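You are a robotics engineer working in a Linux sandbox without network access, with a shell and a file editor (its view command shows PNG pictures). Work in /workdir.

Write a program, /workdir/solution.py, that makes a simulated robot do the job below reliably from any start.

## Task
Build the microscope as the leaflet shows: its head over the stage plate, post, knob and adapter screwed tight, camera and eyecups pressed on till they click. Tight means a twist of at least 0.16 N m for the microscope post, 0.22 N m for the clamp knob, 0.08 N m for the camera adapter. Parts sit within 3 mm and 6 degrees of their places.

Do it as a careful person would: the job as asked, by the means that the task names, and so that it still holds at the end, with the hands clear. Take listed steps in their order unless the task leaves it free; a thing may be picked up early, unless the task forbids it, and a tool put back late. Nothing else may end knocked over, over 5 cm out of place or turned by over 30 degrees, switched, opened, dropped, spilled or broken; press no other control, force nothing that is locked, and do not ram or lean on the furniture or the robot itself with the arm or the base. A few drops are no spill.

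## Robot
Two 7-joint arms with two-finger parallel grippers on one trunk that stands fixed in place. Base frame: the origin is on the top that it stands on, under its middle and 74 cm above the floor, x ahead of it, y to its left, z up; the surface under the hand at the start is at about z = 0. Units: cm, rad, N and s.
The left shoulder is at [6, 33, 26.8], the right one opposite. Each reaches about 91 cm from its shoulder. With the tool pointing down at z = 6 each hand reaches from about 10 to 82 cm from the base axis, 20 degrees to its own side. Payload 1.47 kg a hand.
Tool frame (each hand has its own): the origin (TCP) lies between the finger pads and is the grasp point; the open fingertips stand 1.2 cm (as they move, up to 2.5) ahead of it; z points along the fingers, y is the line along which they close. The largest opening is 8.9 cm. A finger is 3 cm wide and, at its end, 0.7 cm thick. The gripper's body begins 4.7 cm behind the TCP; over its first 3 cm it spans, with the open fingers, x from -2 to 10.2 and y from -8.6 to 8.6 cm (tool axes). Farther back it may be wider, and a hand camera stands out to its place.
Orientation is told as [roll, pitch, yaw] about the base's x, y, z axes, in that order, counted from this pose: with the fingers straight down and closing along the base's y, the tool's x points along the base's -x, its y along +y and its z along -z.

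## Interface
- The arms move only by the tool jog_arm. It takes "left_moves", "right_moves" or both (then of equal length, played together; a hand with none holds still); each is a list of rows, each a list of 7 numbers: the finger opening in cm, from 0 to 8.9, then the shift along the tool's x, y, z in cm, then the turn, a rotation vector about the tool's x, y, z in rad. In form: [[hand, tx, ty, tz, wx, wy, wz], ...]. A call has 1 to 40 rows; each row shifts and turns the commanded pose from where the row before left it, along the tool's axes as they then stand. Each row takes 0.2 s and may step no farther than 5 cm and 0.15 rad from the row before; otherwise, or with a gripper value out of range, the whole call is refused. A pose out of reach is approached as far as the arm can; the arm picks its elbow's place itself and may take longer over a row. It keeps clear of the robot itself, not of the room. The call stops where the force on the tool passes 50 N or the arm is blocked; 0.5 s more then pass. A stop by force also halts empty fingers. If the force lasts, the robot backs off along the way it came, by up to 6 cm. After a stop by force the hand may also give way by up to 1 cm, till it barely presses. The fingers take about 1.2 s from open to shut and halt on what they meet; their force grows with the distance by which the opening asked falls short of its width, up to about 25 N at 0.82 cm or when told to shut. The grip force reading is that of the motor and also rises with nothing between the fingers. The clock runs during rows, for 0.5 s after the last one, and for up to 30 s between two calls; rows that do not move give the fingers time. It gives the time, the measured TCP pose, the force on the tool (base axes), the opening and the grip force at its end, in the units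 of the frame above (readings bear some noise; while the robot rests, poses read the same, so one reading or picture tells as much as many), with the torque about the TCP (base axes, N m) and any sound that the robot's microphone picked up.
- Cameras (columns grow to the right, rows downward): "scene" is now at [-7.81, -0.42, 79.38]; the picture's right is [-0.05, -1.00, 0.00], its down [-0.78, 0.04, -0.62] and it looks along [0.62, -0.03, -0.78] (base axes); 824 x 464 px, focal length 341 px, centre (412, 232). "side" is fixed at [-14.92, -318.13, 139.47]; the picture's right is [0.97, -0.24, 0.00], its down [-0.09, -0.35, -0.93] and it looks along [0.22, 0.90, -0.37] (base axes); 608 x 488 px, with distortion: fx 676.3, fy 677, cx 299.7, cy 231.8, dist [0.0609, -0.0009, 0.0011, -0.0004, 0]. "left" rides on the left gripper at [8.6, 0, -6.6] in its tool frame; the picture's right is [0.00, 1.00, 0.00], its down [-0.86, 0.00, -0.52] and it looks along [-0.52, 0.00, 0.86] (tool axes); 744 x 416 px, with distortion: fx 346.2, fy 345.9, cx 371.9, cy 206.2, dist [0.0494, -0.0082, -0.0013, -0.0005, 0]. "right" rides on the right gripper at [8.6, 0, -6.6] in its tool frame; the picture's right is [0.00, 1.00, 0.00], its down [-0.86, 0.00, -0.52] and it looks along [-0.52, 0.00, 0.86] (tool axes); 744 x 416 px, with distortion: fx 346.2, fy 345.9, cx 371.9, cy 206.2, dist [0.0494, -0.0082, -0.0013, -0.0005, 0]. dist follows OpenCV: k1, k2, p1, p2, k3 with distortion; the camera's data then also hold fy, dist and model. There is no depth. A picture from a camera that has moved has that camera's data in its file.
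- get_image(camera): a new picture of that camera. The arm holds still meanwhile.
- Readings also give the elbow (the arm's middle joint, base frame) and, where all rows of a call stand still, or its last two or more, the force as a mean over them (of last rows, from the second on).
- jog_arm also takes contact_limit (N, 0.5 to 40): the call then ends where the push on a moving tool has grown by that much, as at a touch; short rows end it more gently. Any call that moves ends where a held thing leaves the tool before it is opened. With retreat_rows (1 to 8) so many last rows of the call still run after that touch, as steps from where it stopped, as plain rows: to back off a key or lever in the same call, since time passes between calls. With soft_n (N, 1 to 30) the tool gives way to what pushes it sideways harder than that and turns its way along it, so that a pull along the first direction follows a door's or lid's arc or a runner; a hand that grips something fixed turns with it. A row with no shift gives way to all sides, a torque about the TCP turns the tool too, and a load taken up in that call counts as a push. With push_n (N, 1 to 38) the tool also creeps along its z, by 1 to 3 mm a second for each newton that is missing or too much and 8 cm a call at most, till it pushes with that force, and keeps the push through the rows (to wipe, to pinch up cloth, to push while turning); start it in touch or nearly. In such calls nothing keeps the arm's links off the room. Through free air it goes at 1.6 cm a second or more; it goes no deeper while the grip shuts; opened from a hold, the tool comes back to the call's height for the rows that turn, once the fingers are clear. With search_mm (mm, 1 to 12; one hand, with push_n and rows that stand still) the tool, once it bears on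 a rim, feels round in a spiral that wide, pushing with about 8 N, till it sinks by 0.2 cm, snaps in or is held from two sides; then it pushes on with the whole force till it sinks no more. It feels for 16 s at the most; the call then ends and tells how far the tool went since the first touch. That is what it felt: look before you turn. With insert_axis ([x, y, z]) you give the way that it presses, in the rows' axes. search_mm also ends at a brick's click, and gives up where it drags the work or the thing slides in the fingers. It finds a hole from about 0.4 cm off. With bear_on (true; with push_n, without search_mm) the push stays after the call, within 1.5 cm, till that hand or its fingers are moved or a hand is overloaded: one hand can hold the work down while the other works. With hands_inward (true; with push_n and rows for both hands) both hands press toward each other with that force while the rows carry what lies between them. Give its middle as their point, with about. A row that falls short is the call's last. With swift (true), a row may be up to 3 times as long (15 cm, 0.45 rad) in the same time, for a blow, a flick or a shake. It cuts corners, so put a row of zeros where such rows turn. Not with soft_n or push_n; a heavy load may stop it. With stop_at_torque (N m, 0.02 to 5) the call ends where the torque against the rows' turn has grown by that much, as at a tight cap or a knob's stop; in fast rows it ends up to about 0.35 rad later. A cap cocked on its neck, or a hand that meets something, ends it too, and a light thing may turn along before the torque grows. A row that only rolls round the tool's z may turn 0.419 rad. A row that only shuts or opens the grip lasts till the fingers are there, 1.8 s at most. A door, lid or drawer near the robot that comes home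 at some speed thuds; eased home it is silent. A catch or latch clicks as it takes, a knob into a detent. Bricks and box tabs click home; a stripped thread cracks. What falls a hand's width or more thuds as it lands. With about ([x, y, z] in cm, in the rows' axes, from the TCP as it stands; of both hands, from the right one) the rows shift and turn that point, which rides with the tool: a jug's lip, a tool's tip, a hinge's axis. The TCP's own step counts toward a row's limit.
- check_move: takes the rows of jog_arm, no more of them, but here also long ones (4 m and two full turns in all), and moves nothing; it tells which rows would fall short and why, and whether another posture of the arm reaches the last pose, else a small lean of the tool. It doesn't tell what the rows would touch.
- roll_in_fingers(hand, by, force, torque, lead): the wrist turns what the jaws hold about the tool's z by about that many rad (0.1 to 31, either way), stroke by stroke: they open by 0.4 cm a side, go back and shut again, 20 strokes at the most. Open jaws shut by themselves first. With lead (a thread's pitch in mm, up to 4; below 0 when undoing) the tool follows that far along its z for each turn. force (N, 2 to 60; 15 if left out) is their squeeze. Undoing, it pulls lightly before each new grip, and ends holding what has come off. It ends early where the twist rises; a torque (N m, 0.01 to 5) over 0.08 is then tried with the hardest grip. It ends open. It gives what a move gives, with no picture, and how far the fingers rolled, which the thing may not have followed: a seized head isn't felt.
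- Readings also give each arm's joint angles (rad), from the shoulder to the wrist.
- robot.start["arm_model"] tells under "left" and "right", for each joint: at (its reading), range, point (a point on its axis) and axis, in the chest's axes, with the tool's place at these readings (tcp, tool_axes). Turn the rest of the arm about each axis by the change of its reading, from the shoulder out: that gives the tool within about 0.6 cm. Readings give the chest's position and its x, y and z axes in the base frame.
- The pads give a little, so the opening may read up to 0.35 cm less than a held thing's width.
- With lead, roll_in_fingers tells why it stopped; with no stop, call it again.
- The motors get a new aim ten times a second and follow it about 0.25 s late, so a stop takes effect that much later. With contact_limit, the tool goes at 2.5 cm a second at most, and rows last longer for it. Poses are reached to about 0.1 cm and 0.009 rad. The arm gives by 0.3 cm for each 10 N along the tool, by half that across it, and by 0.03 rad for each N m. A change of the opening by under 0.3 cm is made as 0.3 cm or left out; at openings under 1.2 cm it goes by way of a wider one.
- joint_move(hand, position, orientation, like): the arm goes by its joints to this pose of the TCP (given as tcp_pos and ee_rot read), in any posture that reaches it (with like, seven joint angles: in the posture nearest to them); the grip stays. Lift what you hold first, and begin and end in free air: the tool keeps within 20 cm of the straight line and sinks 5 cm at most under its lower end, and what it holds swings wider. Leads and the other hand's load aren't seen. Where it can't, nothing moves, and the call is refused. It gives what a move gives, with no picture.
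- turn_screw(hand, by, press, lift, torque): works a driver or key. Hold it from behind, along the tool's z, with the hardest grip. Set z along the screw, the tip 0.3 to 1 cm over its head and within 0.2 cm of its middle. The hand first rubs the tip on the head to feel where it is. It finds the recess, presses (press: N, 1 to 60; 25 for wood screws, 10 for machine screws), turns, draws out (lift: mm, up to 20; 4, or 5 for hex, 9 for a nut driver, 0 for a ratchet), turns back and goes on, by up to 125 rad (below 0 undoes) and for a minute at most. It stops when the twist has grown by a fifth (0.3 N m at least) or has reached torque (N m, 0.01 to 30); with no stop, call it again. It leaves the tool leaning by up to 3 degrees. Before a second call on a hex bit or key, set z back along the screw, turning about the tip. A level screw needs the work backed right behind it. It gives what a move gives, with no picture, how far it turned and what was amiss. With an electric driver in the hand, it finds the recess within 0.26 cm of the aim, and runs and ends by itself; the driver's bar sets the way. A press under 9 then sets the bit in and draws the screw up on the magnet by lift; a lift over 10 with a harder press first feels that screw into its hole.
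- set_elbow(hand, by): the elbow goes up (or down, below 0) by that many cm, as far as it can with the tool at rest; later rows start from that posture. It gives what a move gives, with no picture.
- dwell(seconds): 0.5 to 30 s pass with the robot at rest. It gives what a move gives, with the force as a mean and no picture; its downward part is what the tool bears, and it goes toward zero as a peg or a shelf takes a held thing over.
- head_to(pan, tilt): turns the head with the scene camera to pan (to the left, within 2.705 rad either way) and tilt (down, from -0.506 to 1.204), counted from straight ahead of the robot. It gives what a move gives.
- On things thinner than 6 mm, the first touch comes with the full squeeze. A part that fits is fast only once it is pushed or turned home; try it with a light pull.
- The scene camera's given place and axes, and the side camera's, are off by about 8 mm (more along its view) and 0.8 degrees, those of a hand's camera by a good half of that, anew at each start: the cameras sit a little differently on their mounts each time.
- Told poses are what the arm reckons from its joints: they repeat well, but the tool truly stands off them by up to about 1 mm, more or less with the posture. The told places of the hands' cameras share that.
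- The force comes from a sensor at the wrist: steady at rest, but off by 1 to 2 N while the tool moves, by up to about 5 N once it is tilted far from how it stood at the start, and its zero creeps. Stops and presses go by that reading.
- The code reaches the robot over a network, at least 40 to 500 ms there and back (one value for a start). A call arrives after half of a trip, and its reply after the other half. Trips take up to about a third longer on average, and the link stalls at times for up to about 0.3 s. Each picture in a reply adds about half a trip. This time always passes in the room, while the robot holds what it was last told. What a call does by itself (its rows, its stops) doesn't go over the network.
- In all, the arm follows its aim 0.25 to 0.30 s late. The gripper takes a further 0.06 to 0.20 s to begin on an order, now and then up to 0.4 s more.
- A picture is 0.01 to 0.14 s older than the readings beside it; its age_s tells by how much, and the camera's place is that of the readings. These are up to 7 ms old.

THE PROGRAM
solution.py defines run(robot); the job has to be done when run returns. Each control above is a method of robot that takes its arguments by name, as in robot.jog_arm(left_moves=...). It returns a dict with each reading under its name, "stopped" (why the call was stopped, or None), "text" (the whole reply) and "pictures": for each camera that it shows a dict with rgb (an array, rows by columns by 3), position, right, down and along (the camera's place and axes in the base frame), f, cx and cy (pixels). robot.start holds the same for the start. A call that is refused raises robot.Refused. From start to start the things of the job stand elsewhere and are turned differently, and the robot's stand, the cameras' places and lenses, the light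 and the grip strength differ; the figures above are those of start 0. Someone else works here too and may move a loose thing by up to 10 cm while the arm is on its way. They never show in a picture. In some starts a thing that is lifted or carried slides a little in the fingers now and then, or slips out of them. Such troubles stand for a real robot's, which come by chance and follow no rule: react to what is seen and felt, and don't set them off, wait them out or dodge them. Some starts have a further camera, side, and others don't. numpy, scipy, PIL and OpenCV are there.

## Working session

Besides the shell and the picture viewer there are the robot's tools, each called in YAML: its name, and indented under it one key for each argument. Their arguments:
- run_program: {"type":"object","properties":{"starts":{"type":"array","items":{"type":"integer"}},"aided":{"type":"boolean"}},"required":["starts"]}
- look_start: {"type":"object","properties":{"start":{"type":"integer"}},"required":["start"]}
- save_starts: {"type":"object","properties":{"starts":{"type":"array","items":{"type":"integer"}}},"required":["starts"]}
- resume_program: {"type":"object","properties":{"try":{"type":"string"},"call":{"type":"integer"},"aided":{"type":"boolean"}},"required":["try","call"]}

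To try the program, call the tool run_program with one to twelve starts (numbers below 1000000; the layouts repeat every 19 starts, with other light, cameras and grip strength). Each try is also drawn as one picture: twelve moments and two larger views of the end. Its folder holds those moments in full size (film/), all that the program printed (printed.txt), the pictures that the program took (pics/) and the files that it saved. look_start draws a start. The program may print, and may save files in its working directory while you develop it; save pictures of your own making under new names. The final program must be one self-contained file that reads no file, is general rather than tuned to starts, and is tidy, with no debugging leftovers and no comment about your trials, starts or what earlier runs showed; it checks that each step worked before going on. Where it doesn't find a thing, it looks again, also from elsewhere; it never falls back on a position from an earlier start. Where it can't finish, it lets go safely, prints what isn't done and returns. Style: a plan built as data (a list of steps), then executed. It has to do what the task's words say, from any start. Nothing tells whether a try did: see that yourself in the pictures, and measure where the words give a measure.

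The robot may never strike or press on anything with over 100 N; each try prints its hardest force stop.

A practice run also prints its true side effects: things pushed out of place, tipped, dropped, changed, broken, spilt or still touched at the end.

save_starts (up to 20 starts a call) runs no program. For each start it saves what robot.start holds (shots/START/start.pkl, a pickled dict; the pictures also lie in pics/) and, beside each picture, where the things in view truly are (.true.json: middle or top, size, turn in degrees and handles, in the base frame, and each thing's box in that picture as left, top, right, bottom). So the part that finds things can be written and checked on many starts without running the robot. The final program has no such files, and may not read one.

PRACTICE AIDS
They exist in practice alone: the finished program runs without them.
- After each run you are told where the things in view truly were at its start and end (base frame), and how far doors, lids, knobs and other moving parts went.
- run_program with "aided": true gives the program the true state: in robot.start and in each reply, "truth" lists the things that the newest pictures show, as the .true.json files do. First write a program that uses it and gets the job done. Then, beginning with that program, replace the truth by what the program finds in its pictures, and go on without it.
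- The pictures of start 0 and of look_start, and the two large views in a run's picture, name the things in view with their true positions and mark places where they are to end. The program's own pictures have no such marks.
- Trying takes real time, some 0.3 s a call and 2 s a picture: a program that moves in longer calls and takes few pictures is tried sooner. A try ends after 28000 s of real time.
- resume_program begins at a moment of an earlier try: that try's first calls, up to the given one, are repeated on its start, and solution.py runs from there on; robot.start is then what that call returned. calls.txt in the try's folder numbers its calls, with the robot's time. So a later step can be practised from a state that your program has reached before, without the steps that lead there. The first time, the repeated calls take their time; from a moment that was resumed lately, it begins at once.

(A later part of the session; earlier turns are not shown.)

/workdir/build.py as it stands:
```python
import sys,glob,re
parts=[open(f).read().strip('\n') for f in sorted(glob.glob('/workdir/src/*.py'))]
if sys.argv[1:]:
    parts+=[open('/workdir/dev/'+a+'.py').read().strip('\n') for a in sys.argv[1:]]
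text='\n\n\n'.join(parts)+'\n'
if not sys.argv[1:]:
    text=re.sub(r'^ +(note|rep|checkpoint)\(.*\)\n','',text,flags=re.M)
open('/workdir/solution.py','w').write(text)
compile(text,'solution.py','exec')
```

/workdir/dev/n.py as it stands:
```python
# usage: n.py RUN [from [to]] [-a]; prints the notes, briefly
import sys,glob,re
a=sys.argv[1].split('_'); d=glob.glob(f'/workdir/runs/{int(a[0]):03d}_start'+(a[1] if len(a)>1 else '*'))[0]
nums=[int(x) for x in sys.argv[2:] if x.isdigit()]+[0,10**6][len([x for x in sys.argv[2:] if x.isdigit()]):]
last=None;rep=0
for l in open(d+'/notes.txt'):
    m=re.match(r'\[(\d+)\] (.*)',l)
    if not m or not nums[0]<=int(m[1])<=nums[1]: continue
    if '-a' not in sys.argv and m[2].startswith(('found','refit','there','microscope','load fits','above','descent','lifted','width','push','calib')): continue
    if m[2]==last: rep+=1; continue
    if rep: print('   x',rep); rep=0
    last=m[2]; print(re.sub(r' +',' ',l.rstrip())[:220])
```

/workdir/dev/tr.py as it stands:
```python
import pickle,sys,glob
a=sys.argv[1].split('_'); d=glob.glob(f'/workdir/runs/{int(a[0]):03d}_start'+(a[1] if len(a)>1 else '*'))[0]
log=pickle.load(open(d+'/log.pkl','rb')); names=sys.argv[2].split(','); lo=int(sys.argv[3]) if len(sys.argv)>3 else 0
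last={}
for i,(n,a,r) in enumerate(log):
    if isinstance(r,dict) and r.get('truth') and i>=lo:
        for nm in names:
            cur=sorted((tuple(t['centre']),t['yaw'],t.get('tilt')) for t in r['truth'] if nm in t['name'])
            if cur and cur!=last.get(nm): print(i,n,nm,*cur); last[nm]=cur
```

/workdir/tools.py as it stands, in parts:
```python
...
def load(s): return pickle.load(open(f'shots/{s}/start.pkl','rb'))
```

```bash
cd /workdir && python3 build.py; python3 dev/n.py 56_154 | grep -n "== focus arm t" ; python3 dev/n.py 56_154 | sed -n '/== focus arm t/,/== camera adapter t/p' | cut -c1-200
```

```text
88:[325] == focus arm t 687.60
[325] == focus arm t 687.60
[325] leg focus arm 1.16 left 4 1.00 [43.67 1.95 13.25] True
   x 1
[348] load focus arm [0.02 0.04 0.03] [-0.02 -0.01 0. ] sight -0.18 0.39
[351] load focus arm [ 0. -0.01 0.01] [-0. -0. 0.] sight -0.19 0.34
[352] == focus arm hover t 735.60
[353] load focus arm [ 0. -0. 0.] [-0. -0. 0.] sight -0.20 0.34
[353] sight [-0. 0. 0.04] 0.66
[353] sight [ 0. -0.05 0.02] 0.44
[356] press [-0.1 0.12 5.13] [-0.5 0.4 -3.1] 6.79
[357] press [-0.09 0.1 4.99] [-0.7 0.7 -3.5] 6.79
[358] press [-0.1 0.11 4.8 ] [-0.1 1.1 -2.7] 6.79
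[359] press [-0.08 0.09 4.54] [-0.3 2.2 -3.3] 6.79
[360] search [-0.07 0.02 -0.15] [-11.6 10.3 7.1] 6.79
[361] eased [-0.09 -0.01 -0.13] [-5.3 5. -1.3] 6.79
[368] seated focus arm [-0.1 -0.1 0.02] [-0.23 1.04 5.18] 0.45
[368] TROUBLE not seated
[368] leg focus arm 0.14 right 3 0 [43.64 2.07 13.23] True
   x 1
[385] load focus arm [0.02 0.01 0.02] [-0. -0.01 0. ] sight -0.06 0.41
[387] load focus arm [0. 0. 0.] [0. 0. 0.] sight -0.05 0.41
[388] == focus arm hover t 814.20
[389] load focus arm [-0. 0. -0.] [-0. -0. -0.] sight -0.05 0.41
[389] sight [ 0.05 -0.14 0.01] 0.67
[389] sight [ 0.05 -0.14 0.01] 0.00
[392] press [-0.04 0.03 5.03] [-0.5 -0.1 -3.9] 7.41
[393] press [-0.06 0.04 4.64] [-0.6 -0.1 -3.8] 7.41
[394] press [-0.07 0.04 4.22] [-0.4 -0.1 -3.8] 7.41
[395] press [-0.07 0.02 3.85] [-0.6 -0.2 -3.7] 7.41
[396] search it sank and bears again, or is held from two sides; the commanded pose is now the measured one [-0.1 -0.02 -0. ] [-0.5 -0.4 -2. ] 7.41
[397] eased [-0.1 0. -0. ] [-0.1 -0.3 -2.6] 7.41
[403] seated focus arm [-0.12 0. 0.05] [ 0.49 0.79 -0.33] 0.44
[403] == clamp knob t 839.50
[403] leg knob 1.66 left 0 0.00 [43.72 1.91 19.22] True
[411] leg knob 1.74 left 0 0.00 [43.72 1.91 19.22] True
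[420] load knob [0.03 0. 0.04] [ 0. -0.01 -0. ] sight 0.14 0.72
[424] load knob [0. 0. 0.01] [ 0. -0. -0.] sight 0.15 0.65
[425] == clamp knob hover t 875.80
[426] load knob [-0. -0. -0.] [ 0. 0. -0.] sight 0.13 0.60
[426] sight [-0.03 -0.04 0.12] 0.39
[426] sight [-0.06 -0.01 0.13] 0.53
[429] press [0. 0. 0.68] [-1.1 0.6 3.5] 3.56
[430] roll 31 19.02 None
[431] roll 31 34.73 None
[432] roll 31 38.76 the twist at the wrist rose to the torque asked for
[438] seated clamp knob [-0.01 -0.05 -0.05] [ 0.05 -0.42 0. ] 0.70
[438] == focus arm over the stage t 1061.40
[438] offset focus arm over the stage -0.05
[438] == head t 1061.40
[438] leg head 0.28 right 1 0 [52.03 1.9 11.18] True
   x 1
[456] load head [0. 0.01 0. ] [ 0.01 -0. 0. ] sight 0.02 0.49
[460] load head [-0. 0. -0.] [-0. -0. -0.] sight 0.01 0.41
[461] == head hover t 1102.60
[462] load head [0. 0. 0.] [0. 0. 0.] sight 0.01 0.42
[462] sight [-0.02 0.05 -0.03] 0.55
[462] sight [ 0. 0.12 -0.03] 0.61
[465] press [0.04 0.05 3.26] [-0.9 -0.1 -6.1] 5.80
[466] press [0.05 0.04 2.83] [-0.7 0. -6.1] 5.80
[467] press [0.07 0.07 2.4 ] [-0.8 -0.1 -6.3] 5.80
[468] press [0.04 0.02 1.91] [-1.3 0.2 -6.1] 5.80
[469] search it sank and bears again, or is held from two sides; the commanded pose is now the measured one [0.03 0.04 0.02] [ 1.6 2.5 -2.8] 5.80
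[470] eased [0.04 0.04 0.03] [ 0.4 0.9 -3. ] 5.80
[476] seated head [ 0.05 -0.04 -0.02] [ 0.06 -0.35 -0.79] 0.55
[476] == camera adapter t 1133.10
```

```bash
cd /workdir && python3 dev/tr.py 56_154 'focus arm' | cut -c1-120 | tail -42; python3 dev/tr.py 56_154 'microscope base' | cut -c1-120 | tail
```

```text
0 start focus arm ((45.9, -13.5, 3.7), 90.0, 0)
346 jog_arm focus arm ((45.9, -13.5, 3.7), 89.0, 0)
347 jog_arm focus arm ((45.8, -13.6, 8.6), 89.0, 0)
349 joint_move focus arm ((48.5, 2.0, 35.5), 91.0, 1)
350 joint_move focus arm ((48.6, 1.9, 27.6), 91.0, 1)
351 get_image focus arm ((48.6, 1.9, 27.5), 91.0, 1)
352 jog_arm focus arm ((48.6, 1.9, 24.9), 92.0, 1)
353 get_image focus arm ((48.5, 1.9, 24.8), 92.0, 1)
354 jog_arm focus arm ((48.5, 1.9, 23.7), 92.0, 1)
355 jog_arm focus arm ((48.5, 1.9, 21.8), 92.0, 1)
356 jog_arm focus arm ((48.5, 2.0, 21.6), 92.0, 1)
357 jog_arm focus arm ((48.5, 2.0, 21.4), 92.0, 1)
358 jog_arm focus arm ((48.5, 2.0, 21.2), 92.0, 1)
359 jog_arm focus arm ((48.5, 2.0, 21.0), 92.0, 1)
360 jog_arm focus arm ((48.6, 2.2, 16.3), 96.0, 0)
361 jog_arm focus arm ((48.6, 2.2, 16.3), 96.0, 1)
362 jog_arm focus arm ((48.5, 2.3, 16.2), 96.0, 1)
384 jog_arm focus arm ((48.6, 2.2, 24.8), 96.0, 1)
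385 get_image focus arm ((48.7, 2.2, 24.8), 96.0, 1)
386 joint_move focus arm ((48.7, 2.0, 27.3), 90.0, 0)
387 get_image focus arm ((48.6, 2.1, 27.3), 90.0, 0)
388 jog_arm focus arm ((48.6, 1.9, 24.7), 89.0, 0)
390 jog_arm focus arm ((48.7, 1.8, 23.7), 90.0, 0)
391 jog_arm focus arm ((48.7, 1.8, 21.6), 90.0, 2)
392 jog_arm focus arm ((48.7, 1.8, 21.2), 90.0, 2)
393 jog_arm focus arm ((48.7, 1.8, 20.8), 90.0, 2)
394 jog_arm focus arm ((48.6, 1.8, 20.4), 90.0, 2)
395 jog_arm focus arm ((48.6, 1.8, 20.0), 90.0, 2)
396 jog_arm focus arm ((48.6, 1.8, 16.3), 91.0, 1)
398 jog_arm focus arm ((48.6, 1.8, 16.2), 91.0, 1)
430 roll_in_fingers focus arm ((48.6, 1.9, 16.2), 91.0, 1)
432 roll_in_fingers focus arm ((48.5, 1.9, 16.3), 91.0, 0)
502 jog_arm focus arm ((48.5, 1.8, 16.3), 91.0, 0)
504 roll_in_fingers focus arm ((48.5, 1.6, 16.3), 87.0, 0)
688 jog_arm focus arm ((48.4, 1.6, 16.3), 87.0, 0)
0 start microscope base ((51.5, 2.0, 2.2), 90.0, 0)
283 jog_arm microscope base ((51.4, 1.9, 2.2), 91.0, 0)
469 jog_arm microscope base ((51.5, 1.9, 2.2), 91.0, 0)
470 jog_arm microscope base ((51.4, 1.9, 2.2), 91.0, 0)
502 jog_arm microscope base ((51.5, 1.9, 2.2), 91.0, 0)
504 roll_in_fingers microscope base ((51.4, 1.9, 2.2), 90.0, 0)
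```

```bash
cd /workdir && python3 dev/n.py 56_154 476 800 | cut -c1-200 | grep -v "load \|sight \|leg " | head -90; python3 - <<'EOF'
import pickle
log=pickle.load(open('/workdir/runs/056_start154/log.pkl','rb'))
for i in range(499,507):
    n,a,r=log[i]
    print(i,n,{k:v for k,v in a.items() if 'moves' not in k}); print('   ',r['text'][:700].replace('\n',' | ') if n=='roll_in_fingers' else '', [r.get(k) for k in ('left_wrist_force','left_wrist_torque','right_wrist_force','right_wrist_torque')])
EOF
```

```text
[476] seated head [ 0.05 -0.04 -0.02] [ 0.06 -0.35 -0.79] 0.55
[476] == camera adapter t 1133.10
[497] == camera adapter hover t 1167.60
[501] press [ 0.06 -0.04 0.64] [-1.5 0.3 1.6] 3.41
[502] search it sank and bears again, or is held from two sides; the commanded pose is now the measured one [-0.01 -0.13 0.2 ] [-1.8 0.4 1.3] 3.41
[503] eased [-0.04 -0.12 0.21] [-4. 1.4 1.3] 3.41
[504] roll 31 12.72 the twist at the wrist rose to the torque asked for
[510] seated camera adapter [ 0.02 -0. 0.04] [-0.26 0.3 0. ] 0.68
[510] == camera t 1266.60
[528] == camera hover t 1295.90
[532] press [-0.07 -0.03 0.16] [-0.5 -0.2 2.5] 4.00
[536] HEARD snap
[537] eased [-0.7 -0.4 0.6] [-0.06 -0.02 0.19]
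[544] seated camera [ 0.01 -0. 0.04] [-0.44 0.11 -0. ] 0.63
[544] == left eyepiece t 1321.40
[565] == left eyepiece hover t 1360.40
[569] press [ 0.02 -0.01 0.04] [ 2.2 -0.8 3.3] 3.07
[576] seated left eyepiece [0.07 0. 0.04] [-0.24 0.46 -0. ] 0.57
[576] == right eyepiece t 1376.60
[597] == right eyepiece hover t 1414.90
[601] press [0.09 0.09 0.13] [ 1.5 -0.8 2.8] 3.07
[609] seated right eyepiece [-0.01 -0.07 0.02] [-1.46 0.34 0. ] 0.67
[609] == head straight t 1432.50
[609] offset head straight -1.34
[609] hold eyepiece 0.62 left 5
[617] swung stopped in row 15 (left hand): the force on the tool changed by as much as was asked; the commanded pose now lies on the row's line, as far along as the tool got [ 0.7 -2.1 2.3]
[624] offset head straight -0.40
[624] hold eyepiece 0.62 right 5
[634] swung None [-3.4 -3.1 1.3]
[642] offset head straight -0.39
[642] hold eyepiece 0.62 right 5
[648] swung None [-1.5 -4.6 1.6]
[656] offset head straight -0.35
[656] == left eyecup t 1524.40
[682] == left eyecup hover t 1572.10
[686] press [ 0.01 -0.02 0.16] [ 2.2 -1. 2.4] 3.41
[688] HEARD snap
[689] eased [1.2 0.3 1.7] [ 0.06 -0.04 0.13]
[696] seated left eyecup [-0.08 -0.01 0.06] [ 0.25 -0.78 -0. ] 0.58
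[696] == right eyecup t 1592.80
[723] == right eyecup hover t 1644.80
[727] press [ 0.02 -0.02 0.24] [ 1.6 -1.2 2.6] 3.32
[729] HEARD snap
[730] eased [ 1.1 -2.4 2.8] [0.16 0.04 0.07]
[737] seated right eyecup [0.14 0.05 0.09] [-0.04 0.64 0. ] 0.62
[737] == head straight at the end t 1665.50
[737] offset head straight at the end -0.69
[737] hold eyecup 0.75 left 5
[746] swung None [ 4.9 -4.1 1.8]
[755] offset head straight at the end -0.39
[755] hold eyecup 0.75 left 5
[762] swung None [-0.2 -3.5 1.2]
[771] offset head straight at the end -0.37
[771] hold eyecup 0.75 left 5
[778] swung None [ 1.8 -3.6 -0.3]
[787] offset head straight at the end -0.34
499 jog_arm {'contact_limit': 4}
     [[-0.5, -0.4, -0.4], [0.05, -0.09, 0.0], [-0.6, 0.0, 0.0], [-0.01, -0.11, 0.02]]
500 jog_arm {'contact_limit': 4, 'soft_n': 1.5}
     [[-0.8, 0.4, 0.4], [0.03, -0.07, 0.0], [-0.7, 0.1, -0.2], [-0.03, -0.12, 0.03]]
501 jog_arm {'push_n': 3, 'insert_axis': [-0.006227803771339607, 0.00046277834518196505, 0.9999610593937832]}
     [[-1.5, 0.3, 1.6], [0.09, -0.07, 0.01], [-0.6, -0.1, -0.3], [0.01, -0.1, 0.03]]
502 jog_arm {'push_n': 8, 'insert_axis': [-0.006227803771339607, 0.00046277834518196505, 0.9999610593937832], 'search_mm': 4}
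     [[-1.8, 0.4, 1.3], [0.04, -0.1, 0.0], [-0.7, 0.1, -0.2], [-0.02, -0.12, 0.03]]
503 jog_arm {'push_n': 2, 'insert_axis': [0.006769271177603532, 0.0004599971003870468, 0.9999575417876202]}
     [[-4.0, 1.4, 1.3], [0.05, -0.02, 0.02], [-0.7, 0.1, -0.2], [-0.02, -0.13, 0.03]]
504 roll_in_fingers {'hand': 'left', 'by': 31, 'force': 25, 'torque': 0.18, 'lead': 1.25}
    t: 1258.4 | left_tcp_pos: [51.89, 1.47, 22.81] | left_ee_rot: [-0.003, -0.016, 2.299] | left_wrist_force: [-1.7, -0.8, 0.9] | left_mean force: [-1.63, -0.67, 0.59] | left_wrist_torque: [0.05, -0.08, 0.01] | left_grip_width: 5.08 | left_gripper_force: 0.0 | left_joint angles: [0.405, 0.311, 0.232, 1.649, -0.082, 1.204, -0.185] | left_elbow: [18.18, 26.4, 53.1] | right_tcp_pos: [33.0, -49.94, 42.04] | right_ee_rot: [0.004, 0.002, 0.784] | right_wrist_force: [-0.4, 0.0, 0.0] | right_mean force: [-0.47, 0.08, 0.0] | right_wrist_torque: [-0.02, -0.07, 0.03] | right_grip_width: 7.16 | right_gripper_force: 0.0 | right_joint angles: [-0.564, -0.478, 0.003, 1.939, 0.0, 1.684, 1.798] | right_elbow: [-1.5, -28.29, 55.2] | chest position: [ [[-1.7, -0.8, 0.9], [0.05, -0.08, 0.01], [-0.4, 0.0, 0.0], [-0.02, -0.07, 0.03]]
505 jog_arm {}
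     [[-0.4, -0.4, 0.1], [0.06, -0.07, 0.0], [-0.4, 0.2, 0.0], [-0.05, -0.07, 0.03]]
506 jog_arm {}
     [[-1.0, -0.3, 0.2], [0.05, -0.15, 0.0], [-0.3, 0.1, 0.2], [-0.03, -0.06, 0.03]]
```

```bash
cd /workdir && python3 dev/n.py 56_157 | sed -n '/== left lamp t/,$p' | cut -c1-190 | head -110
```

```text
[79] == left lamp t 182.40
[79] leg lamp 10.97 right 70 4.00 [51.97 -1.6 2.33] True
[87] leg lamp 11.13 right 70 4.00 [51.97 -1.6 2.33] True
[97] load lamp [-0.03 -0.04 -0.04] [-0.01 0.01 0.01] sight -0.17 0.57
[102] load lamp [-0.03 0.05 -0.03] [ 0.01 0. -0.01] sight -0.22 0.44
[103] == left lamp hover t 235.30
[104] load lamp [0.01 0.01 0.02] [ 0.01 -0.01 -0. ] sight -0.11 0.44
[104] sight [-0.01 -0.14 -0.01] 0.35
[104] sight [-0.01 -0.15 -0.02] 0.35
[106] TROUBLE the lamp has slipped stopped in row 10 (right hand): the force on the tool changed by as much as was asked; the commanded pose now lies on the row's line, as far along as the t
[108] STOP jog_arm stopped in row 3 (right hand): the held thing left the tool; the commanded pose is now the measured one
[119] seek lamp [[-0.8 -0.6 0.04] / [54.59 -3.13 2.93]] 0.14
[142] seek lamp [[ 0.91 0.12 0.39] / [ 66.17 -30.64 0.44]] 0.07
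[170] seek lamp [[ -1. 0.01 0.05] / [ 79.54 -28.45 2.49]] 0.06
[170] TROUBLE the lamp is not to be found None ['', '']
[179] leg lamp 11.25 right 16 1.00 [ 62.58 -41.7 0.61] False
[185] leg lamp 11.35 right 22 1.00 [ 62.58 -41.7 0.61] False
[195] load lamp [-0.05 0.01 -0.07] [-0. 0.01 -0. ] sight -0.12 0.51
[199] load lamp [0.1 0.01 0.12] [-0. -0.05 0. ] sight -0.14 0.54
[202] put down [-0. 0.05 0.04] [-0.1 -0.3 0.6]
[204] leg lamp 5.43 right 3 0.45 [52.08 -1.61 2.32] True
[210] leg lamp 5.40 right 3 0.45 [52.08 -1.61 2.32] True
[221] load lamp [ 0.04 -0.01 0.05] [-0.01 -0.02 0.01] sight 0.02 0.41
[225] load lamp [-0.02 0.01 -0.02] [ 0. 0.03 -0. ] sight -0.11 0.50
[226] == left lamp hover t 474.00
[227] load lamp [-0.01 0.01 -0.01] [ 0.01 0.02 -0. ] sight 0.03 0.45
[227] sight [-0.06 -0.04 0.03] 0.54
[227] sight [-0.02 -0.04 0.04] 0.61
[230] press [0. 0.63 3.62] [ 1.9 -0.8 2.8] 1.20
[231] search it sank and bears again, or is held from two sides; the commanded pose is now the measured one [0.01 1.28 1.41] [-0.4 -0.3 1.1] 1.20
[232] eased [0.04 1.29 1.41] [-0.5 -0.5 0.9] 1.20
[233] load lamp [-0.21 0.06 -0.04] [-0. 0.47 -0.01] sight 0.29 0.31
[233] looked [-0.03 3.16 1.08] [-0.5 -0.5 0.9] 1.20
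[235] load lamp [-0.06 -0. -0.07] [ 0.01 -0. -0.01] sight 0.23 0.33
[235] sight [-0.08 -0.02 0.04] 0.56
[235] sight [-0.05 -0.02 0.04] 0.65
[238] press [-0.15 2.87 0.98] [ 0.2 -0.2 3.5] 1.20
[239] search [-0.4 2.83 0.98] [ 0. -3.9 7.9] 1.20
[240] eased [-0.73 2.81 0.99] [0.7 0.1 1.8] 1.20
[241] load lamp [-0.98 0.01 0.2 ] [-0. -0.04 0.01] sight 0.89 0.39
[241] looked [-0.64 1.76 1.41] [0.7 0.1 1.8] 1.20
[242] TROUBLE the left lamp does not go in None ['', '']
[248] load lamp [ 0.01 -0.08 0.01] [ 0. -0.01 0.01] sight -0.02 0.48
[251] put down [ 0.03 -0.07 0.05] [-0.9 0. 2.5]
[260] leg lamp 5.85 right 3 0.45 [52.01 -1.61 2.31] True
[268] leg lamp 6.43 right 3 0.45 [52.01 -1.61 2.31] True
[279] load lamp [0.03 0.03 0.04] [ 0. -0. -0.] sight 0.22 0.41
[284] load lamp [-0.02 -0.01 -0.02] [-0. 0. 0.] sight 0.00 0.54
[285] == left lamp hover t 593.70
[286] load lamp [-0.05 -0.01 -0.06] [ 0. 0.03 -0. ] sight -0.10 0.43
[286] sight [-0.03 -0.02 0.03] 0.57
[286] sight [-0.01 -0.02 0.03] 0.64
[289] press [0.08 0.56 3.61] [ 1.6 -0.9 4. ] 1.20
[290] search it sank and bears again, or is held from two sides; the commanded pose is now the measured one [0.08 1.18 1.51] [ 0. -0.5 0.8] 1.20
[291] eased [0.08 1.2 1.51] [-0.2 -0.2 0.5] 1.20
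[292] load lamp [-0.01 -0.05 -0.01] [ 0. -0.01 0. ] sight -0.17 0.35
[292] looked [0. 1.17 1.55] [-0.2 -0.2 0.5] 1.20
[294] load lamp [0.01 0.03 0.01] [-0.01 0. 0. ] sight -0.04 0.45
[294] sight [-0.05 0.01 0.07] 0.58
[294] sight [-0.02 0.01 0.07] 0.67
[297] press [0.09 1.12 1.55] [-0.3 -1. 3.8] 1.20
[298] search it sank and bears again, or is held from two sides; the commanded pose is now the measured one [-0.32 1.7 0.13] [-0.2 -0.5 0.6] 1.20
[299] eased [-0.33 1.71 0.12] [-0.9 -0.6 2.8] 1.20
[300] load lamp [-0.01 0. -0.01] [-0.01 0.03 0. ] sight 0.03 0.42
[300] looked [-0.3 1.8 0. ] [-0.9 -0.6 2.8] 1.20
[301] TROUBLE the left lamp does not go in None ['', '']
[306] load lamp [-0.03 0.02 -0.03] [ 0. 0.01 -0. ] sight 0.15 0.43
[309] put down [ 0.07 0.08 -0.1 ] [0.3 0.5 1.8]
[318] leg lamp 6.13 left 6 0.00 [51.95 -1.56 2.34] True
[325] leg lamp 6.82 left 6 0.00 [51.95 -1.56 2.34] True
[334] load lamp [0. 0.03 0.01] [ 0.01 -0. -0.01] sight -0.02 0.42
[338] load lamp [0.05 0.04 0.07] [ 0.01 -0.03 0. ] sight 0.18 0.44
[339] == left lamp hover t 701.10
[340] load lamp [-0.07 0.06 -0.04] [0. 0.02 0. ] sight 0.26 0.31
[340] sight [-0.05 -0.05 -0.01] 0.47
[340] sight [-0.05 -0.11 -0.01] 0.52
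[343] press [0.54 0.23 3.9 ] [1.2 0.7 2.9] 1.25
[344] press [0.5 0.26 3.9 ] [2.5 0.3 2.8] 1.25
[345] search it sank and bears again, or is held from two sides; the commanded pose is now the measured one [1.15 0.46 1.58] [-0.1 0.6 2.3] 1.20
[346] eased [1.17 0.47 1.58] [-0.2 0. 2.1] 1.20
[347] load lamp [-0.03 -0.08 -0.05] [-0. 0.12 -0.01] sight 0.21 0.46
[347] looked [1.26 0.11 1.92] [-0.2 0. 2.1] 1.20
[349] load lamp [-0. -0.01 -0. ] [-0. -0. -0.] sight 0.23 0.46
[349] sight [-0.06 -0.07 -0.02] 0.45
[349] sight [-0.06 -0.11 -0.02] 0.46
[352] press [1.2 0.27 1.91] [0.1 0.7 3. ] 1.20
[353] search it sank and bears again, or is held from two sides; the commanded pose is now the measured one [1.77 0.4 0.49] [1.4 0.4 1.8] 1.20
[354] eased [1.76 0.41 0.49] [0.7 0.1 0.9] 1.20
[355] load lamp [-0.1 0.01 0.06] [-0. 0.06 -0. ] sight 0.32 0.52
[355] looked [1.72 0.21 0.49] [0.7 0.1 0.9] 1.20
[356] TROUBLE the left lamp does not go in None ['', '']
[362] load lamp [ 0.01 -0. 0.01] [-0. -0. -0.] sight 0.23 0.46
[365] put down [ 0.06 0.08 -0.1 ] [-0.3 0.3 0.6]
[374] leg lamp 7.95 left 5 0.23 [51.79 -1.63 2.35] True
[380] seek lamp [[ 0.24 -0.89 0.38] / [34.27 34.95 0.63]] 0.60
[380] leg lamp 4.33 left 150 3.00 [51.79 -1.63 2.35] True
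[389] load lamp [-0.02 -0.01 -0.03] [-0. -0.01 0. ] sight -0.09 0.44
[393] load lamp [-0. 0.01 -0.01] [ 0. 0.03 -0.01] sight -0.09 0.36
[394] == left lamp hover t 810.00
[395] load lamp [0.02 0.05 0.03] [ 0.01 -0.08 0.01] sight -0.07 0.38
[395] sight [ 0.01 0.03 -0.01] 0.58
[395] sight [ 0.01 0.03 -0.01] 0.76
[398] press [-0.36 0.64 3.65] [1.5 1.4 2.8] 1.25
[399] press [-0.37 0.61 3.65] [3.1 1.7 2.7] 1.25
[400] STOP jog_arm stopped in row 3 (left hand): the force on the tool passed its limit at 50 N (the readings are from after the stop); the commanded pose is now the measured one
[400] search the force on the tool passed its limit at 50 N (the readings are from after the stop); the commanded [-0.32 0.68 3.62] [2. 1. 1.4] 1.20
[401] eased [-0.38 0.79 3.62] [0.1 0.8 1.5] 1.20
[402] load lamp [-0. -0.04 -0. ] [ 0. 0.01 -0.01] sight -0.06 0.43
[402] looked [-0.37 0.82 3.62] [0.1 0.8 1.5] 1.20
[404] load lamp [-0. -0. -0.01] [ 0. 0. -0.01] sight -0.09 0.46
```

```bash
cd /workdir && python3 dev/tr.py 56_157 'spot lamp' | cut -c1-130 | head -60; python3 dev/tr.py 56_157 'microscope base' | cut -c1-120 | head -30; grep STOP runs/056_start157/notes.txt | cut -c1-200 | grep -v "changed by"
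```

```text
0 start spot lamp ((62.9, -23.4, 1.5), 15.0, 88) ((67.0, -29.9, 1.2), 105.0, 96)
71 jog_arm spot lamp ((62.9, -23.4, 1.5), 15.0, 88) ((67.0, -29.9, 1.2), 106.0, 96)
95 jog_arm spot lamp ((62.8, -23.4, 1.5), 14.0, 88) ((67.0, -29.9, 1.2), 106.0, 96)
96 jog_arm spot lamp ((62.8, -23.4, 6.4), 14.0, 88) ((67.0, -29.9, 1.2), 106.0, 96)
98 joint_move spot lamp ((62.9, -23.4, 32.4), 14.0, 88) ((67.0, -29.9, 1.2), 106.0, 96)
99 joint_move spot lamp ((58.1, -12.2, 25.9), 74.0, 90) ((67.0, -29.9, 1.2), 106.0, 96)
100 joint_move spot lamp ((54.2, -4.8, 19.3), 157.0, 50) ((67.0, -29.9, 1.2), 106.0, 96)
101 joint_move spot lamp ((50.7, -1.5, 11.5), -178.0, 1) ((67.0, -29.9, 1.2), 106.0, 96)
103 jog_arm spot lamp ((50.7, -1.5, 9.0), -178.0, 1) ((67.0, -29.9, 1.2), 106.0, 96)
104 get_image spot lamp ((50.7, -1.4, 9.0), -178.0, 1) ((67.0, -29.9, 1.2), 106.0, 96)
105 jog_arm spot lamp ((50.7, -1.7, 8.0), -179.0, 1) ((67.0, -29.9, 1.2), 106.0, 96)
106 jog_arm spot lamp ((50.9, -1.2, 6.4), 179.0, 8) ((67.0, -29.9, 1.2), 106.0, 96)
107 jog_arm spot lamp ((50.9, -1.1, 6.4), 179.0, 9) ((67.0, -29.9, 1.2), 106.0, 96)
108 jog_arm spot lamp ((50.7, -1.5, 6.1), -180.0, 4) ((67.0, -29.8, 1.2), 106.0, 96)
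193 jog_arm spot lamp ((50.7, -1.5, 6.1), -180.0, 4) ((67.0, -29.9, 1.2), 107.0, 96)
194 jog_arm spot lamp ((50.7, -1.5, 6.1), -180.0, 4) ((67.0, -30.0, 6.2), 106.0, 96)
196 joint_move spot lamp ((50.7, -1.5, 6.1), -180.0, 4) ((66.3, -37.0, 8.9), 53.0, 103)
197 joint_move spot lamp ((50.7, -1.5, 6.1), -180.0, 4) ((63.8, -45.7, 13.5), -2.0, 93)
198 joint_move spot lamp ((50.7, -1.5, 6.1), -180.0, 4) ((63.7, -45.7, 5.5), -2.0, 93)
200 jog_arm spot lamp ((50.7, -1.5, 6.1), -180.0, 4) ((63.9, -45.6, 1.4), -2.0, 90)
201 jog_arm spot lamp ((50.7, -1.5, 6.1), -180.0, 4) ((63.8, -45.6, 0.9), -2.0, 90)
203 jog_arm spot lamp ((50.7, -1.5, 6.1), -180.0, 4) ((63.9, -45.6, 0.8), -2.0, 88)
219 jog_arm spot lamp ((50.7, -1.5, 6.1), -180.0, 4) ((64.0, -45.6, 0.8), -3.0, 88)
220 jog_arm spot lamp ((50.7, -1.5, 6.1), -180.0, 4) ((64.0, -45.6, 5.8), -3.0, 88)
222 joint_move spot lamp ((50.7, -1.5, 6.1), -180.0, 4) ((63.9, -45.6, 31.7), -3.0, 88)
223 joint_move spot lamp ((50.7, -1.5, 6.1), -180.0, 4) ((61.8, -22.9, 19.3), -46.0, 55)
224 joint_move spot lamp ((50.5, -1.3, 6.0), -180.0, 7) ((52.0, -3.0, 11.3), -90.0, 8)
226 jog_arm spot lamp ((50.5, -1.4, 6.0), -180.0, 7) ((52.1, -2.9, 10.3), -91.0, 9)
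228 jog_arm spot lamp ((50.5, -1.4, 6.0), -180.0, 7) ((52.1, -3.0, 9.7), -91.0, 9)
229 jog_arm spot lamp ((50.5, -1.5, 6.0), -180.0, 7) ((52.2, -3.0, 9.7), -91.0, 8)
230 jog_arm spot lamp ((50.5, -1.4, 6.0), -180.0, 6) ((52.2, -3.0, 9.7), -91.0, 8)
231 jog_arm spot lamp ((50.6, -1.6, 6.1), -180.0, 3) ((53.1, -3.0, 7.5), -87.0, 5)
234 jog_arm spot lamp ((50.6, -1.6, 6.1), -180.0, 3) ((53.1, -3.0, 8.8), -87.0, 5)
236 jog_arm spot lamp ((50.6, -1.6, 6.1), -180.0, 3) ((53.0, -2.9, 8.9), -88.0, 3)
237 jog_arm spot lamp ((50.6, -1.6, 6.1), -180.0, 3) ((53.1, -2.8, 7.5), -88.0, 3)
239 jog_arm spot lamp ((50.6, -1.6, 6.1), -180.0, 3) ((53.1, -2.6, 7.5), -88.0, 3)
240 jog_arm spot lamp ((50.6, -1.6, 6.1), -180.0, 3) ((53.0, -2.3, 7.5), -88.0, 3)
242 jog_arm spot lamp ((50.6, -1.6, 6.1), -180.0, 3) ((53.0, -2.3, 8.1), -88.0, 3)
244 joint_move spot lamp ((47.0, -2.3, 22.1), -88.0, 3) ((50.6, -1.6, 6.1), -180.0, 3)
245 joint_move spot lamp ((50.6, -1.6, 6.1), -180.0, 3) ((58.9, -22.7, 20.2), -140.0, 43)
246 joint_move spot lamp ((50.6, -1.6, 6.1), -180.0, 3) ((63.7, -45.4, 22.6), 177.0, 71)
247 joint_move spot lamp ((50.6, -1.6, 6.1), -180.0, 3) ((63.7, -45.4, 6.7), 177.0, 71)
249 jog_arm spot lamp ((50.6, -1.6, 6.1), -180.0, 3) ((63.6, -45.6, 2.4), 178.0, 72)
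250 jog_arm spot lamp ((50.6, -1.6, 6.1), -180.0, 3) ((63.7, -45.5, 1.8), 178.0, 72)
252 jog_arm spot lamp ((50.6, -1.6, 6.1), -180.0, 3) ((63.5, -45.2, 0.8), 171.0, 88)
277 jog_arm spot lamp ((50.6, -1.6, 6.1), -180.0, 3) ((63.5, -45.2, 0.8), 171.0, 89)
278 jog_arm spot lamp ((50.6, -1.6, 6.1), -180.0, 3) ((63.6, -45.2, 5.8), 171.0, 89)
280 joint_move spot lamp ((50.6, -1.6, 6.1), -180.0, 3) ((63.6, -45.3, 32.0), 170.0, 89)
281 joint_move spot lamp ((50.6, -1.6, 6.1), -180.0, 3) ((59.8, -24.5, 21.8), -143.0, 48)
282 joint_move spot lamp ((50.6, -1.6, 6.1), -180.0, 3) ((51.8, -2.9, 19.4), -91.0, 1)
283 joint_move spot lamp ((50.4, -1.6, 6.0), -180.0, 7) ((52.1, -3.0, 11.5), -91.0, 4)
285 jog_arm spot lamp ((50.4, -1.6, 6.0), -180.0, 6) ((52.1, -3.0, 9.7), -91.0, 10)
287 jog_arm spot lamp ((50.4, -1.6, 6.0), -180.0, 6) ((52.1, -3.0, 9.6), -91.0, 9)
288 jog_arm spot lamp ((50.4, -1.6, 6.0), -180.0, 5) ((52.2, -3.0, 9.6), -91.0, 9)
289 jog_arm spot lamp ((50.5, -1.6, 6.0), -180.0, 5) ((52.2, -3.0, 9.6), -91.0, 9)
290 jog_arm spot lamp ((50.5, -1.6, 6.1), -180.0, 3) ((52.8, -3.0, 7.5), -90.0, 9)
291 jog_arm spot lamp ((50.6, -1.6, 6.1), -180.0, 3) ((52.8, -3.0, 7.5), -90.0, 9)
293 jog_arm spot lamp ((50.6, -1.6, 6.1), -180.0, 3) ((52.8, -3.0, 8.7), -90.0, 9)
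294 get_image spot lamp ((50.6, -1.6, 6.1), -180.0, 3) ((52.8, -3.0, 8.8), -90.0, 9)
295 jog_arm spot lamp ((50.5, -1.6, 6.0), 180.0, 4) ((52.6, -3.0, 8.6), -90.0, 8)
0 start microscope base ((51.5, -8.0, 2.2), 90.0, 0)
283 joint_move microscope base ((51.4, -8.0, 2.2), 90.0, 0)
394 jog_arm microscope base ((51.3, -8.0, 2.2), 90.0, 0)
452 jog_arm microscope base ((51.3, -8.1, 2.2), 90.0, 0)
512 jog_arm microscope base ((51.3, -8.1, 2.2), 91.0, 0)
559 jog_arm microscope base ((51.2, -8.1, 2.2), 91.0, 0)
605 jog_arm microscope base ((51.2, -8.2, 2.2), 91.0, 0)
681 joint_move microscope base ((50.4, -8.9, 2.2), 95.0, 0)
[108] STOP jog_arm stopped in row 3 (right hand): the held thing left the tool; the commanded pose is now the measured one
[400] STOP jog_arm stopped in row 3 (left hand): the force on the tool passed its limit at 50 N (the readings are from after the stop); the commanded pose is now the measured one
[668] STOP jog_arm stopped in row 3 (left hand): the force on the tool passed its limit at 50 N (the readings are from after the stop); the commanded pose is now the measured one
[711] STOP joint_move stopped (right hand): the held thing left the tool; the commanded pose is now the measured one
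[757] STOP joint_move stopped (right hand): the held thing left the tool; the commanded pose is now the measured one
```

```bash
cd /workdir && python3 dev/n.py 56_165 -a | sed -n '/== left lamp t/,/== post t/p' | grep -v "load \|sight\|microscope\|above\|press\|eased\|search" | cut -c1-170 | head -90; python3 dev/tr.py 56_165 'spot lamp' | cut -c1-130 | head -14
```

```text
[76] == left lamp t 144.20
[76] leg lamp 12.16 right 17 1.00 [ 60.88 -41.73 0.61] False
[86] refit lamp [ 0.01 -0.03 0.01] up [0.02 1. 0.03] 0.53
[86] leg lamp 12.20 right 13 1.00 [ 60.88 -41.73 0.61] False
[90] there lamp [-0.02 0.03 0.02] 0.63
[90] refit lamp [0. 0.01 0.04] up [0.07 1. 0.03] 0.64
[92] descent stopped in row 8 (ri [-0.02 0.03 -1.04] [-2.1 -0.5 -0.2]
[93] TROUBLE the fingers missed the lamp None ['', '']
[93] leg lamp 12.25 right 23 1.00 [ 60.88 -41.73 0.61] False
[98] refit lamp [ 0.02 -0.01 -0.04] up [0.08 1. 0.03] 0.65
[98] leg lamp 12.30 right 23 1.00 [ 60.88 -41.73 0.61] False
[100] there lamp [-0.02 0. 0.01] 0.39
[100] refit lamp [-0. -0.01 -0. ] up [0.01 1. 0.04] 0.47
[102] descent stopped in row 7 (ri [-0.11 -0.09 -0.55] [-0.1 -0.4 0.7]
[103] TROUBLE the fingers missed the lamp None ['', '']
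[103] leg lamp 12.23 right 17 1.00 [ 60.88 -41.73 0.61] False
[107] refit lamp [-0.02 -0.02 0.02] up [0.05 1. 0.03] 0.56
[107] leg lamp 12.40 right 17 1.00 [ 60.88 -41.73 0.61] False
[110] refit lamp [-0.01 0. 0.02] up [0.1 1. 0.02] 0.54
[112] descent stopped in row 7 (ri [-0. 0.01 -1.23] [-0.7 -0.2 1.2]
[113] TROUBLE the fingers missed the lamp None ['', '']
[113] leg lamp 12.43 right 22 1.00 [ 60.88 -41.73 0.61] False
[118] refit lamp [ 0.01 0.03 -0.01] up [0.05 1. 0.02] 0.53
[118] leg lamp 12.44 right 22 1.00 [ 60.88 -41.73 0.61] False
[121] refit lamp [-0.05 -0.06 -0.03] up [0.08 1. 0.02] 0.55
[123] descent stopped in row 8 (ri [-0.03 0.09 -0.63] [-1.2 -1.3 2.3]
[124] TROUBLE the fingers missed the lamp None ['', '']
[124] leg lamp 12.65 right 36 2.00 [ 60.88 -43.23 0.61] False
[131] refit lamp [ 0.05 -0.12 -0.1 ] up [0.03 1. 0.04] 0.62
[131] leg lamp 12.68 right 18 1.50 [ 60.88 -43.23 0.61] False
[133] there lamp [-0.02 0.01 0.01] 0.56
[133] refit lamp [0.03 0. 0.11] up [0.04 1. 0.02] 0.58
[135] descent stopped in row 8 (ri [-0.05 0.04 -0.23] [-0.1 -0.3 0.5]
[136] there lamp [-0.02 0.02 -0.01] 0.49
[137] width 1.20 1.17 [-0.1 -0.5 0. ] 27.9
[138] lifted None 1.20 [-0.1 -0.3 -0.3]
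[146] put down [ 0.08 -0.03 0.23] [-0.7 0. 2.1]
[148] leg lamp 5.74 right 3 0.45 [52.02 -1.59 2.33] True
[153] refit lamp [-0.09 0.1 0.07] up [0.02 1. 0.03] 0.68
[153] leg lamp 5.49 right 3 0.45 [52.02 -1.59 2.33] True
[156] there lamp [-0. -0.08 -0.03] 0.55
[156] refit lamp [ 0.01 -0.06 -0.01] up [-0.01 1. 0.03] 0.58
[158] descent [ 0. -0.02 0. ] [-0.1 0. 0.6]
[160] width 1.20 1.17 [0.2 0. 1.3] 27.8
[161] lifted None 1.20 [ 0. -0.4 0. ]
[167] == left lamp hover t 370.30
[178] seated left lamp [-0. 0.03 0.04] [0.33 1.24 0.79] 0.63
[178] == right lamp t 385.50
[178] leg lamp 9.42 right 15 2.00 [41.65 19.44 1.31] False
[183] refit lamp [ 0.03 0.03 -0.01] up [0.07 1. 0.02] 0.58
[183] leg lamp 11.32 right 25 1.50 [ 62.99 -49.26 0.61] False
[185] refit lamp [ 0.08 -0.15 0.23] up [0.06 1. 0. ] 0.49
[187] descent stopped in row 7 (ri [ 0.09 -0.02 -0.8 ] [-0.6 -0.8 1.9]
[188] TROUBLE the fingers missed the lamp None ['', '']
[188] leg lamp 9.12 right 15 2.00 [41.65 19.44 1.31] False
[192] refit lamp [-0.05 0.17 -0.22] up [0.07 1. 0.02] 0.55
[192] leg lamp 11.65 right 40 3.00 [50.19 17.7 1.31] False
[194] refit lamp [-0.08 -0.06 -0.05] up [0.13 0.99 0.01] 0.51
[196] descent [-0.04 -0.03 0.06] [-0.3 -0.5 0.1]
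[197] width 1.20 1.17 [0.2 0. 0.8] 28.0
[198] lifted None 1.20 [-0.4 -0.1 -0.4]
[206] put down [-0.02 -0.04 0.19] [-0.8 -1. 2.1]
[208] leg lamp 3.66 left 7 0.00 [ 52.07 -14.43 2.32] True
[217] refit lamp [ 0.09 -0.06 0.09] up [0.07 1. 0.02] 0.62
[217] leg lamp 3.70 left 7 0.00 [ 52.07 -14.43 2.32] True
[224] refit lamp [-0.01 0.04 0.09] up [0.09 1. 0.02] 0.55
[226] descent [0.05 0.1 0.05] [-1.3 0. 0.1]
[227] width 1.20 1.17 [-1.3 -0.1 0.1] 28.6
[228] lifted None 1.20 [-1.5 0.1 -0.3]
[234] == right lamp hover t 496.30
[246] seated right lamp [-0.06 0.09 0.08] [ 0.29 3.62 -0.62] 0.63
[246] == post t 516.10
0 start spot lamp ((57.6, -34.5, 1.5), -174.0, 88) ((67.6, -6.9, 0.8), 144.0, 88)
137 jog_arm spot lamp ((57.6, -34.5, 1.5), -174.0, 88) ((67.6, -7.0, 0.8), 145.0, 88)
138 jog_arm spot lamp ((57.6, -34.5, 1.5), -174.0, 88) ((67.6, -6.9, 5.8), 145.0, 88)
140 joint_move spot lamp ((57.6, -34.5, 1.5), -174.0, 88) ((69.3, -27.5, 10.3), 72.0, 89)
141 joint_move spot lamp ((57.6, -34.5, 1.5), -174.0, 88) ((62.1, -47.1, 13.5), -2.0, 94)
142 joint_move spot lamp ((57.6, -34.5, 1.5), -174.0, 88) ((62.0, -47.0, 5.5), -2.0, 94)
143 get_image spot lamp ((57.6, -34.5, 1.5), -174.0, 88) ((62.1, -47.0, 5.4), -2.0, 94)
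144 jog_arm spot lamp ((57.6, -34.5, 1.5), -174.0, 88) ((62.1, -47.0, 1.5), -3.0, 95)
145 jog_arm spot lamp ((57.6, -34.5, 1.5), -174.0, 88) ((62.1, -47.1, 1.2), -3.0, 95)
146 jog_arm spot lamp ((57.6, -34.5, 1.5), -174.0, 88) ((62.2, -47.1, 1.1), -3.0, 95)
147 jog_arm spot lamp ((57.6, -34.5, 1.5), -174.0, 88) ((62.1, -47.0, 0.8), -3.0, 88)
160 jog_arm spot lamp ((57.6, -34.5, 1.5), -174.0, 88) ((62.1, -47.0, 0.8), -3.0, 87)
161 jog_arm spot lamp ((57.6, -34.5, 1.5), -174.0, 88) ((62.0, -47.0, 5.7), -3.0, 87)
163 joint_move spot lamp ((57.6, -34.5, 1.5), -174.0, 88) ((62.0, -47.1, 31.7), -3.0, 91)
```

```bash
cd /workdir && python3 dev/n.py 56_166 -a | sed -n '/== stage plate t/,/== left lamp t/p' | cut -c1-170 | head -40; python3 dev/tr.py 56_166 'stage plate' | cut -c1-130 | head -12
```

```text
[45] == stage plate t 91.90
[45] leg stage plate 2.91 left 0 0.00 [52.18 1.99 2.3 ] True
[53] refit stage plate [-0.06 0. -0.03] up [ 0.02 -0.04 1. ] 0.52
[53] leg stage plate 2.65 left 0 0.00 [52.18 1.99 2.3 ] True
[56] there stage plate [ 0.02 -0.02 -0.01] 0.58
[56] refit stage plate [ 0.02 -0.01 0. ] up [-0.03 0.02 1. ] 0.62
[58] descent [-0.03 -0.07 -0.02] [ 0.1 -0.3 0.3]
[59] there stage plate [-0.01 -0.04 0.01] 0.43
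[60] width 5.76 5.80 [ 0.2 -0.3 0.4] 27.4
[61] lifted None 5.76 [ 0. -0.3 -0.4]
[62] load fits 0.68 [0.68 0.68 0.68 0.68 0.67]
[62] load stage plate [ 0.05 -0.01 0.06] [ 0. -0.01 0. ] sight 0.09 0.68
[63] STOP joint_move stopped (left hand): the held thing left the tool; the commanded pose is now the measured one
[63] TROUBLE the stage plate has slipped stopped (left hand): the held thing left the tool; the commanded pose is now the measured one ['', '']
[75] seek stage plate [[-0.03 -0.04 1. ] / [47.67 25.84 0.74]] 0.53
[75] leg stage plate 3.50 left 0 0.00 [52.18 1.99 2.3 ] True
[80] refit stage plate [-0.02 -0.05 0.01] up [0.03 0.03 1. ] 0.43
[80] seek stage plate [[-0.03 -0.03 1. ] / [47.64 25.79 0.75]] 0.43
[80] leg stage plate 3.41 left 0 0.00 [52.18 1.99 2.3 ] True
[83] there stage plate [ 0.01 -0.05 0.02] 0.43
[83] refit stage plate [-0. -0.04 0.01] up [-0.03 0.01 1. ] 0.47
[85] descent [-0.01 -0.07 0.06] [ 0.2 -0.6 0.4]
[86] there stage plate [-0.04 0.01 -0.02] 0.47
[87] width 5.80 5.80 [ 0.1 -0.6 0.6] 27.5
[88] lifted None 5.80 [ 0.3 -0.3 -0.3]
[89] load fits 0.39 [0.39 0.39 0.39 0.38 0.31]
[89] load stage plate [ 0.06 -0.02 0.07] [ 0. -0.01 0. ] sight 0.08 0.39
[93] load fits 0.61 [0.61 0.61 0.61 0.61 0.6 ]
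[93] load stage plate [ 0.01 -0. 0.01] [ 0. -0.01 0. ] sight 0.12 0.61
[94] == stage plate hover t 180.60
[95] load fits 0.50 [0.5 0.5 0.49 0.49 0.49]
[95] load stage plate [-0. -0.01 -0. ] [0. 0. 0.] sight 0.10 0.50
[95] sight [-0.02 0.05 -0.01] 0.63
   x 1
[96] above [0.09 0. 0.69] [-0.5 -0.6 0.3] 5.80
[98] press [-0.01 0.02 0.13] [-0.8 -0.3 2.3] 5.80
[99] rub [0.02 0.05 0.14] [-0.4 0. 2. ] 5.80
[105] microscope [[ 0. 0.03 0.02 -0.08 -0.15 0.01]] 0.61
[105] seated stage plate [-0.09 -0.02 0.03] [0.67 0.41 0. ] 0.59
[105] == left lamp t 200.00
0 start stage plate ((39.4, 33.7, 1.1), -28.0, 0)
60 jog_arm stage plate ((39.4, 33.8, 1.1), -29.0, 0)
61 jog_arm stage plate ((39.4, 33.8, 6.1), -29.0, 0)
63 joint_move stage plate ((47.6, 25.7, 1.1), -47.0, 0)
87 jog_arm stage plate ((47.5, 25.7, 1.1), -47.0, 0)
88 jog_arm stage plate ((47.5, 25.7, 6.1), -47.0, 0)
90 joint_move stage plate ((47.5, 25.6, 22.1), -47.0, 0)
91 joint_move stage plate ((52.1, 14.3, 15.7), -107.0, 1)
92 joint_move stage plate ((52.2, 2.0, 7.1), -167.0, 2)
93 get_image stage plate ((52.2, 1.9, 7.1), -167.0, 2)
94 jog_arm stage plate ((52.2, 2.0, 4.5), -167.0, 1)
96 jog_arm stage plate ((52.0, 2.0, 3.3), -167.0, 1)
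```

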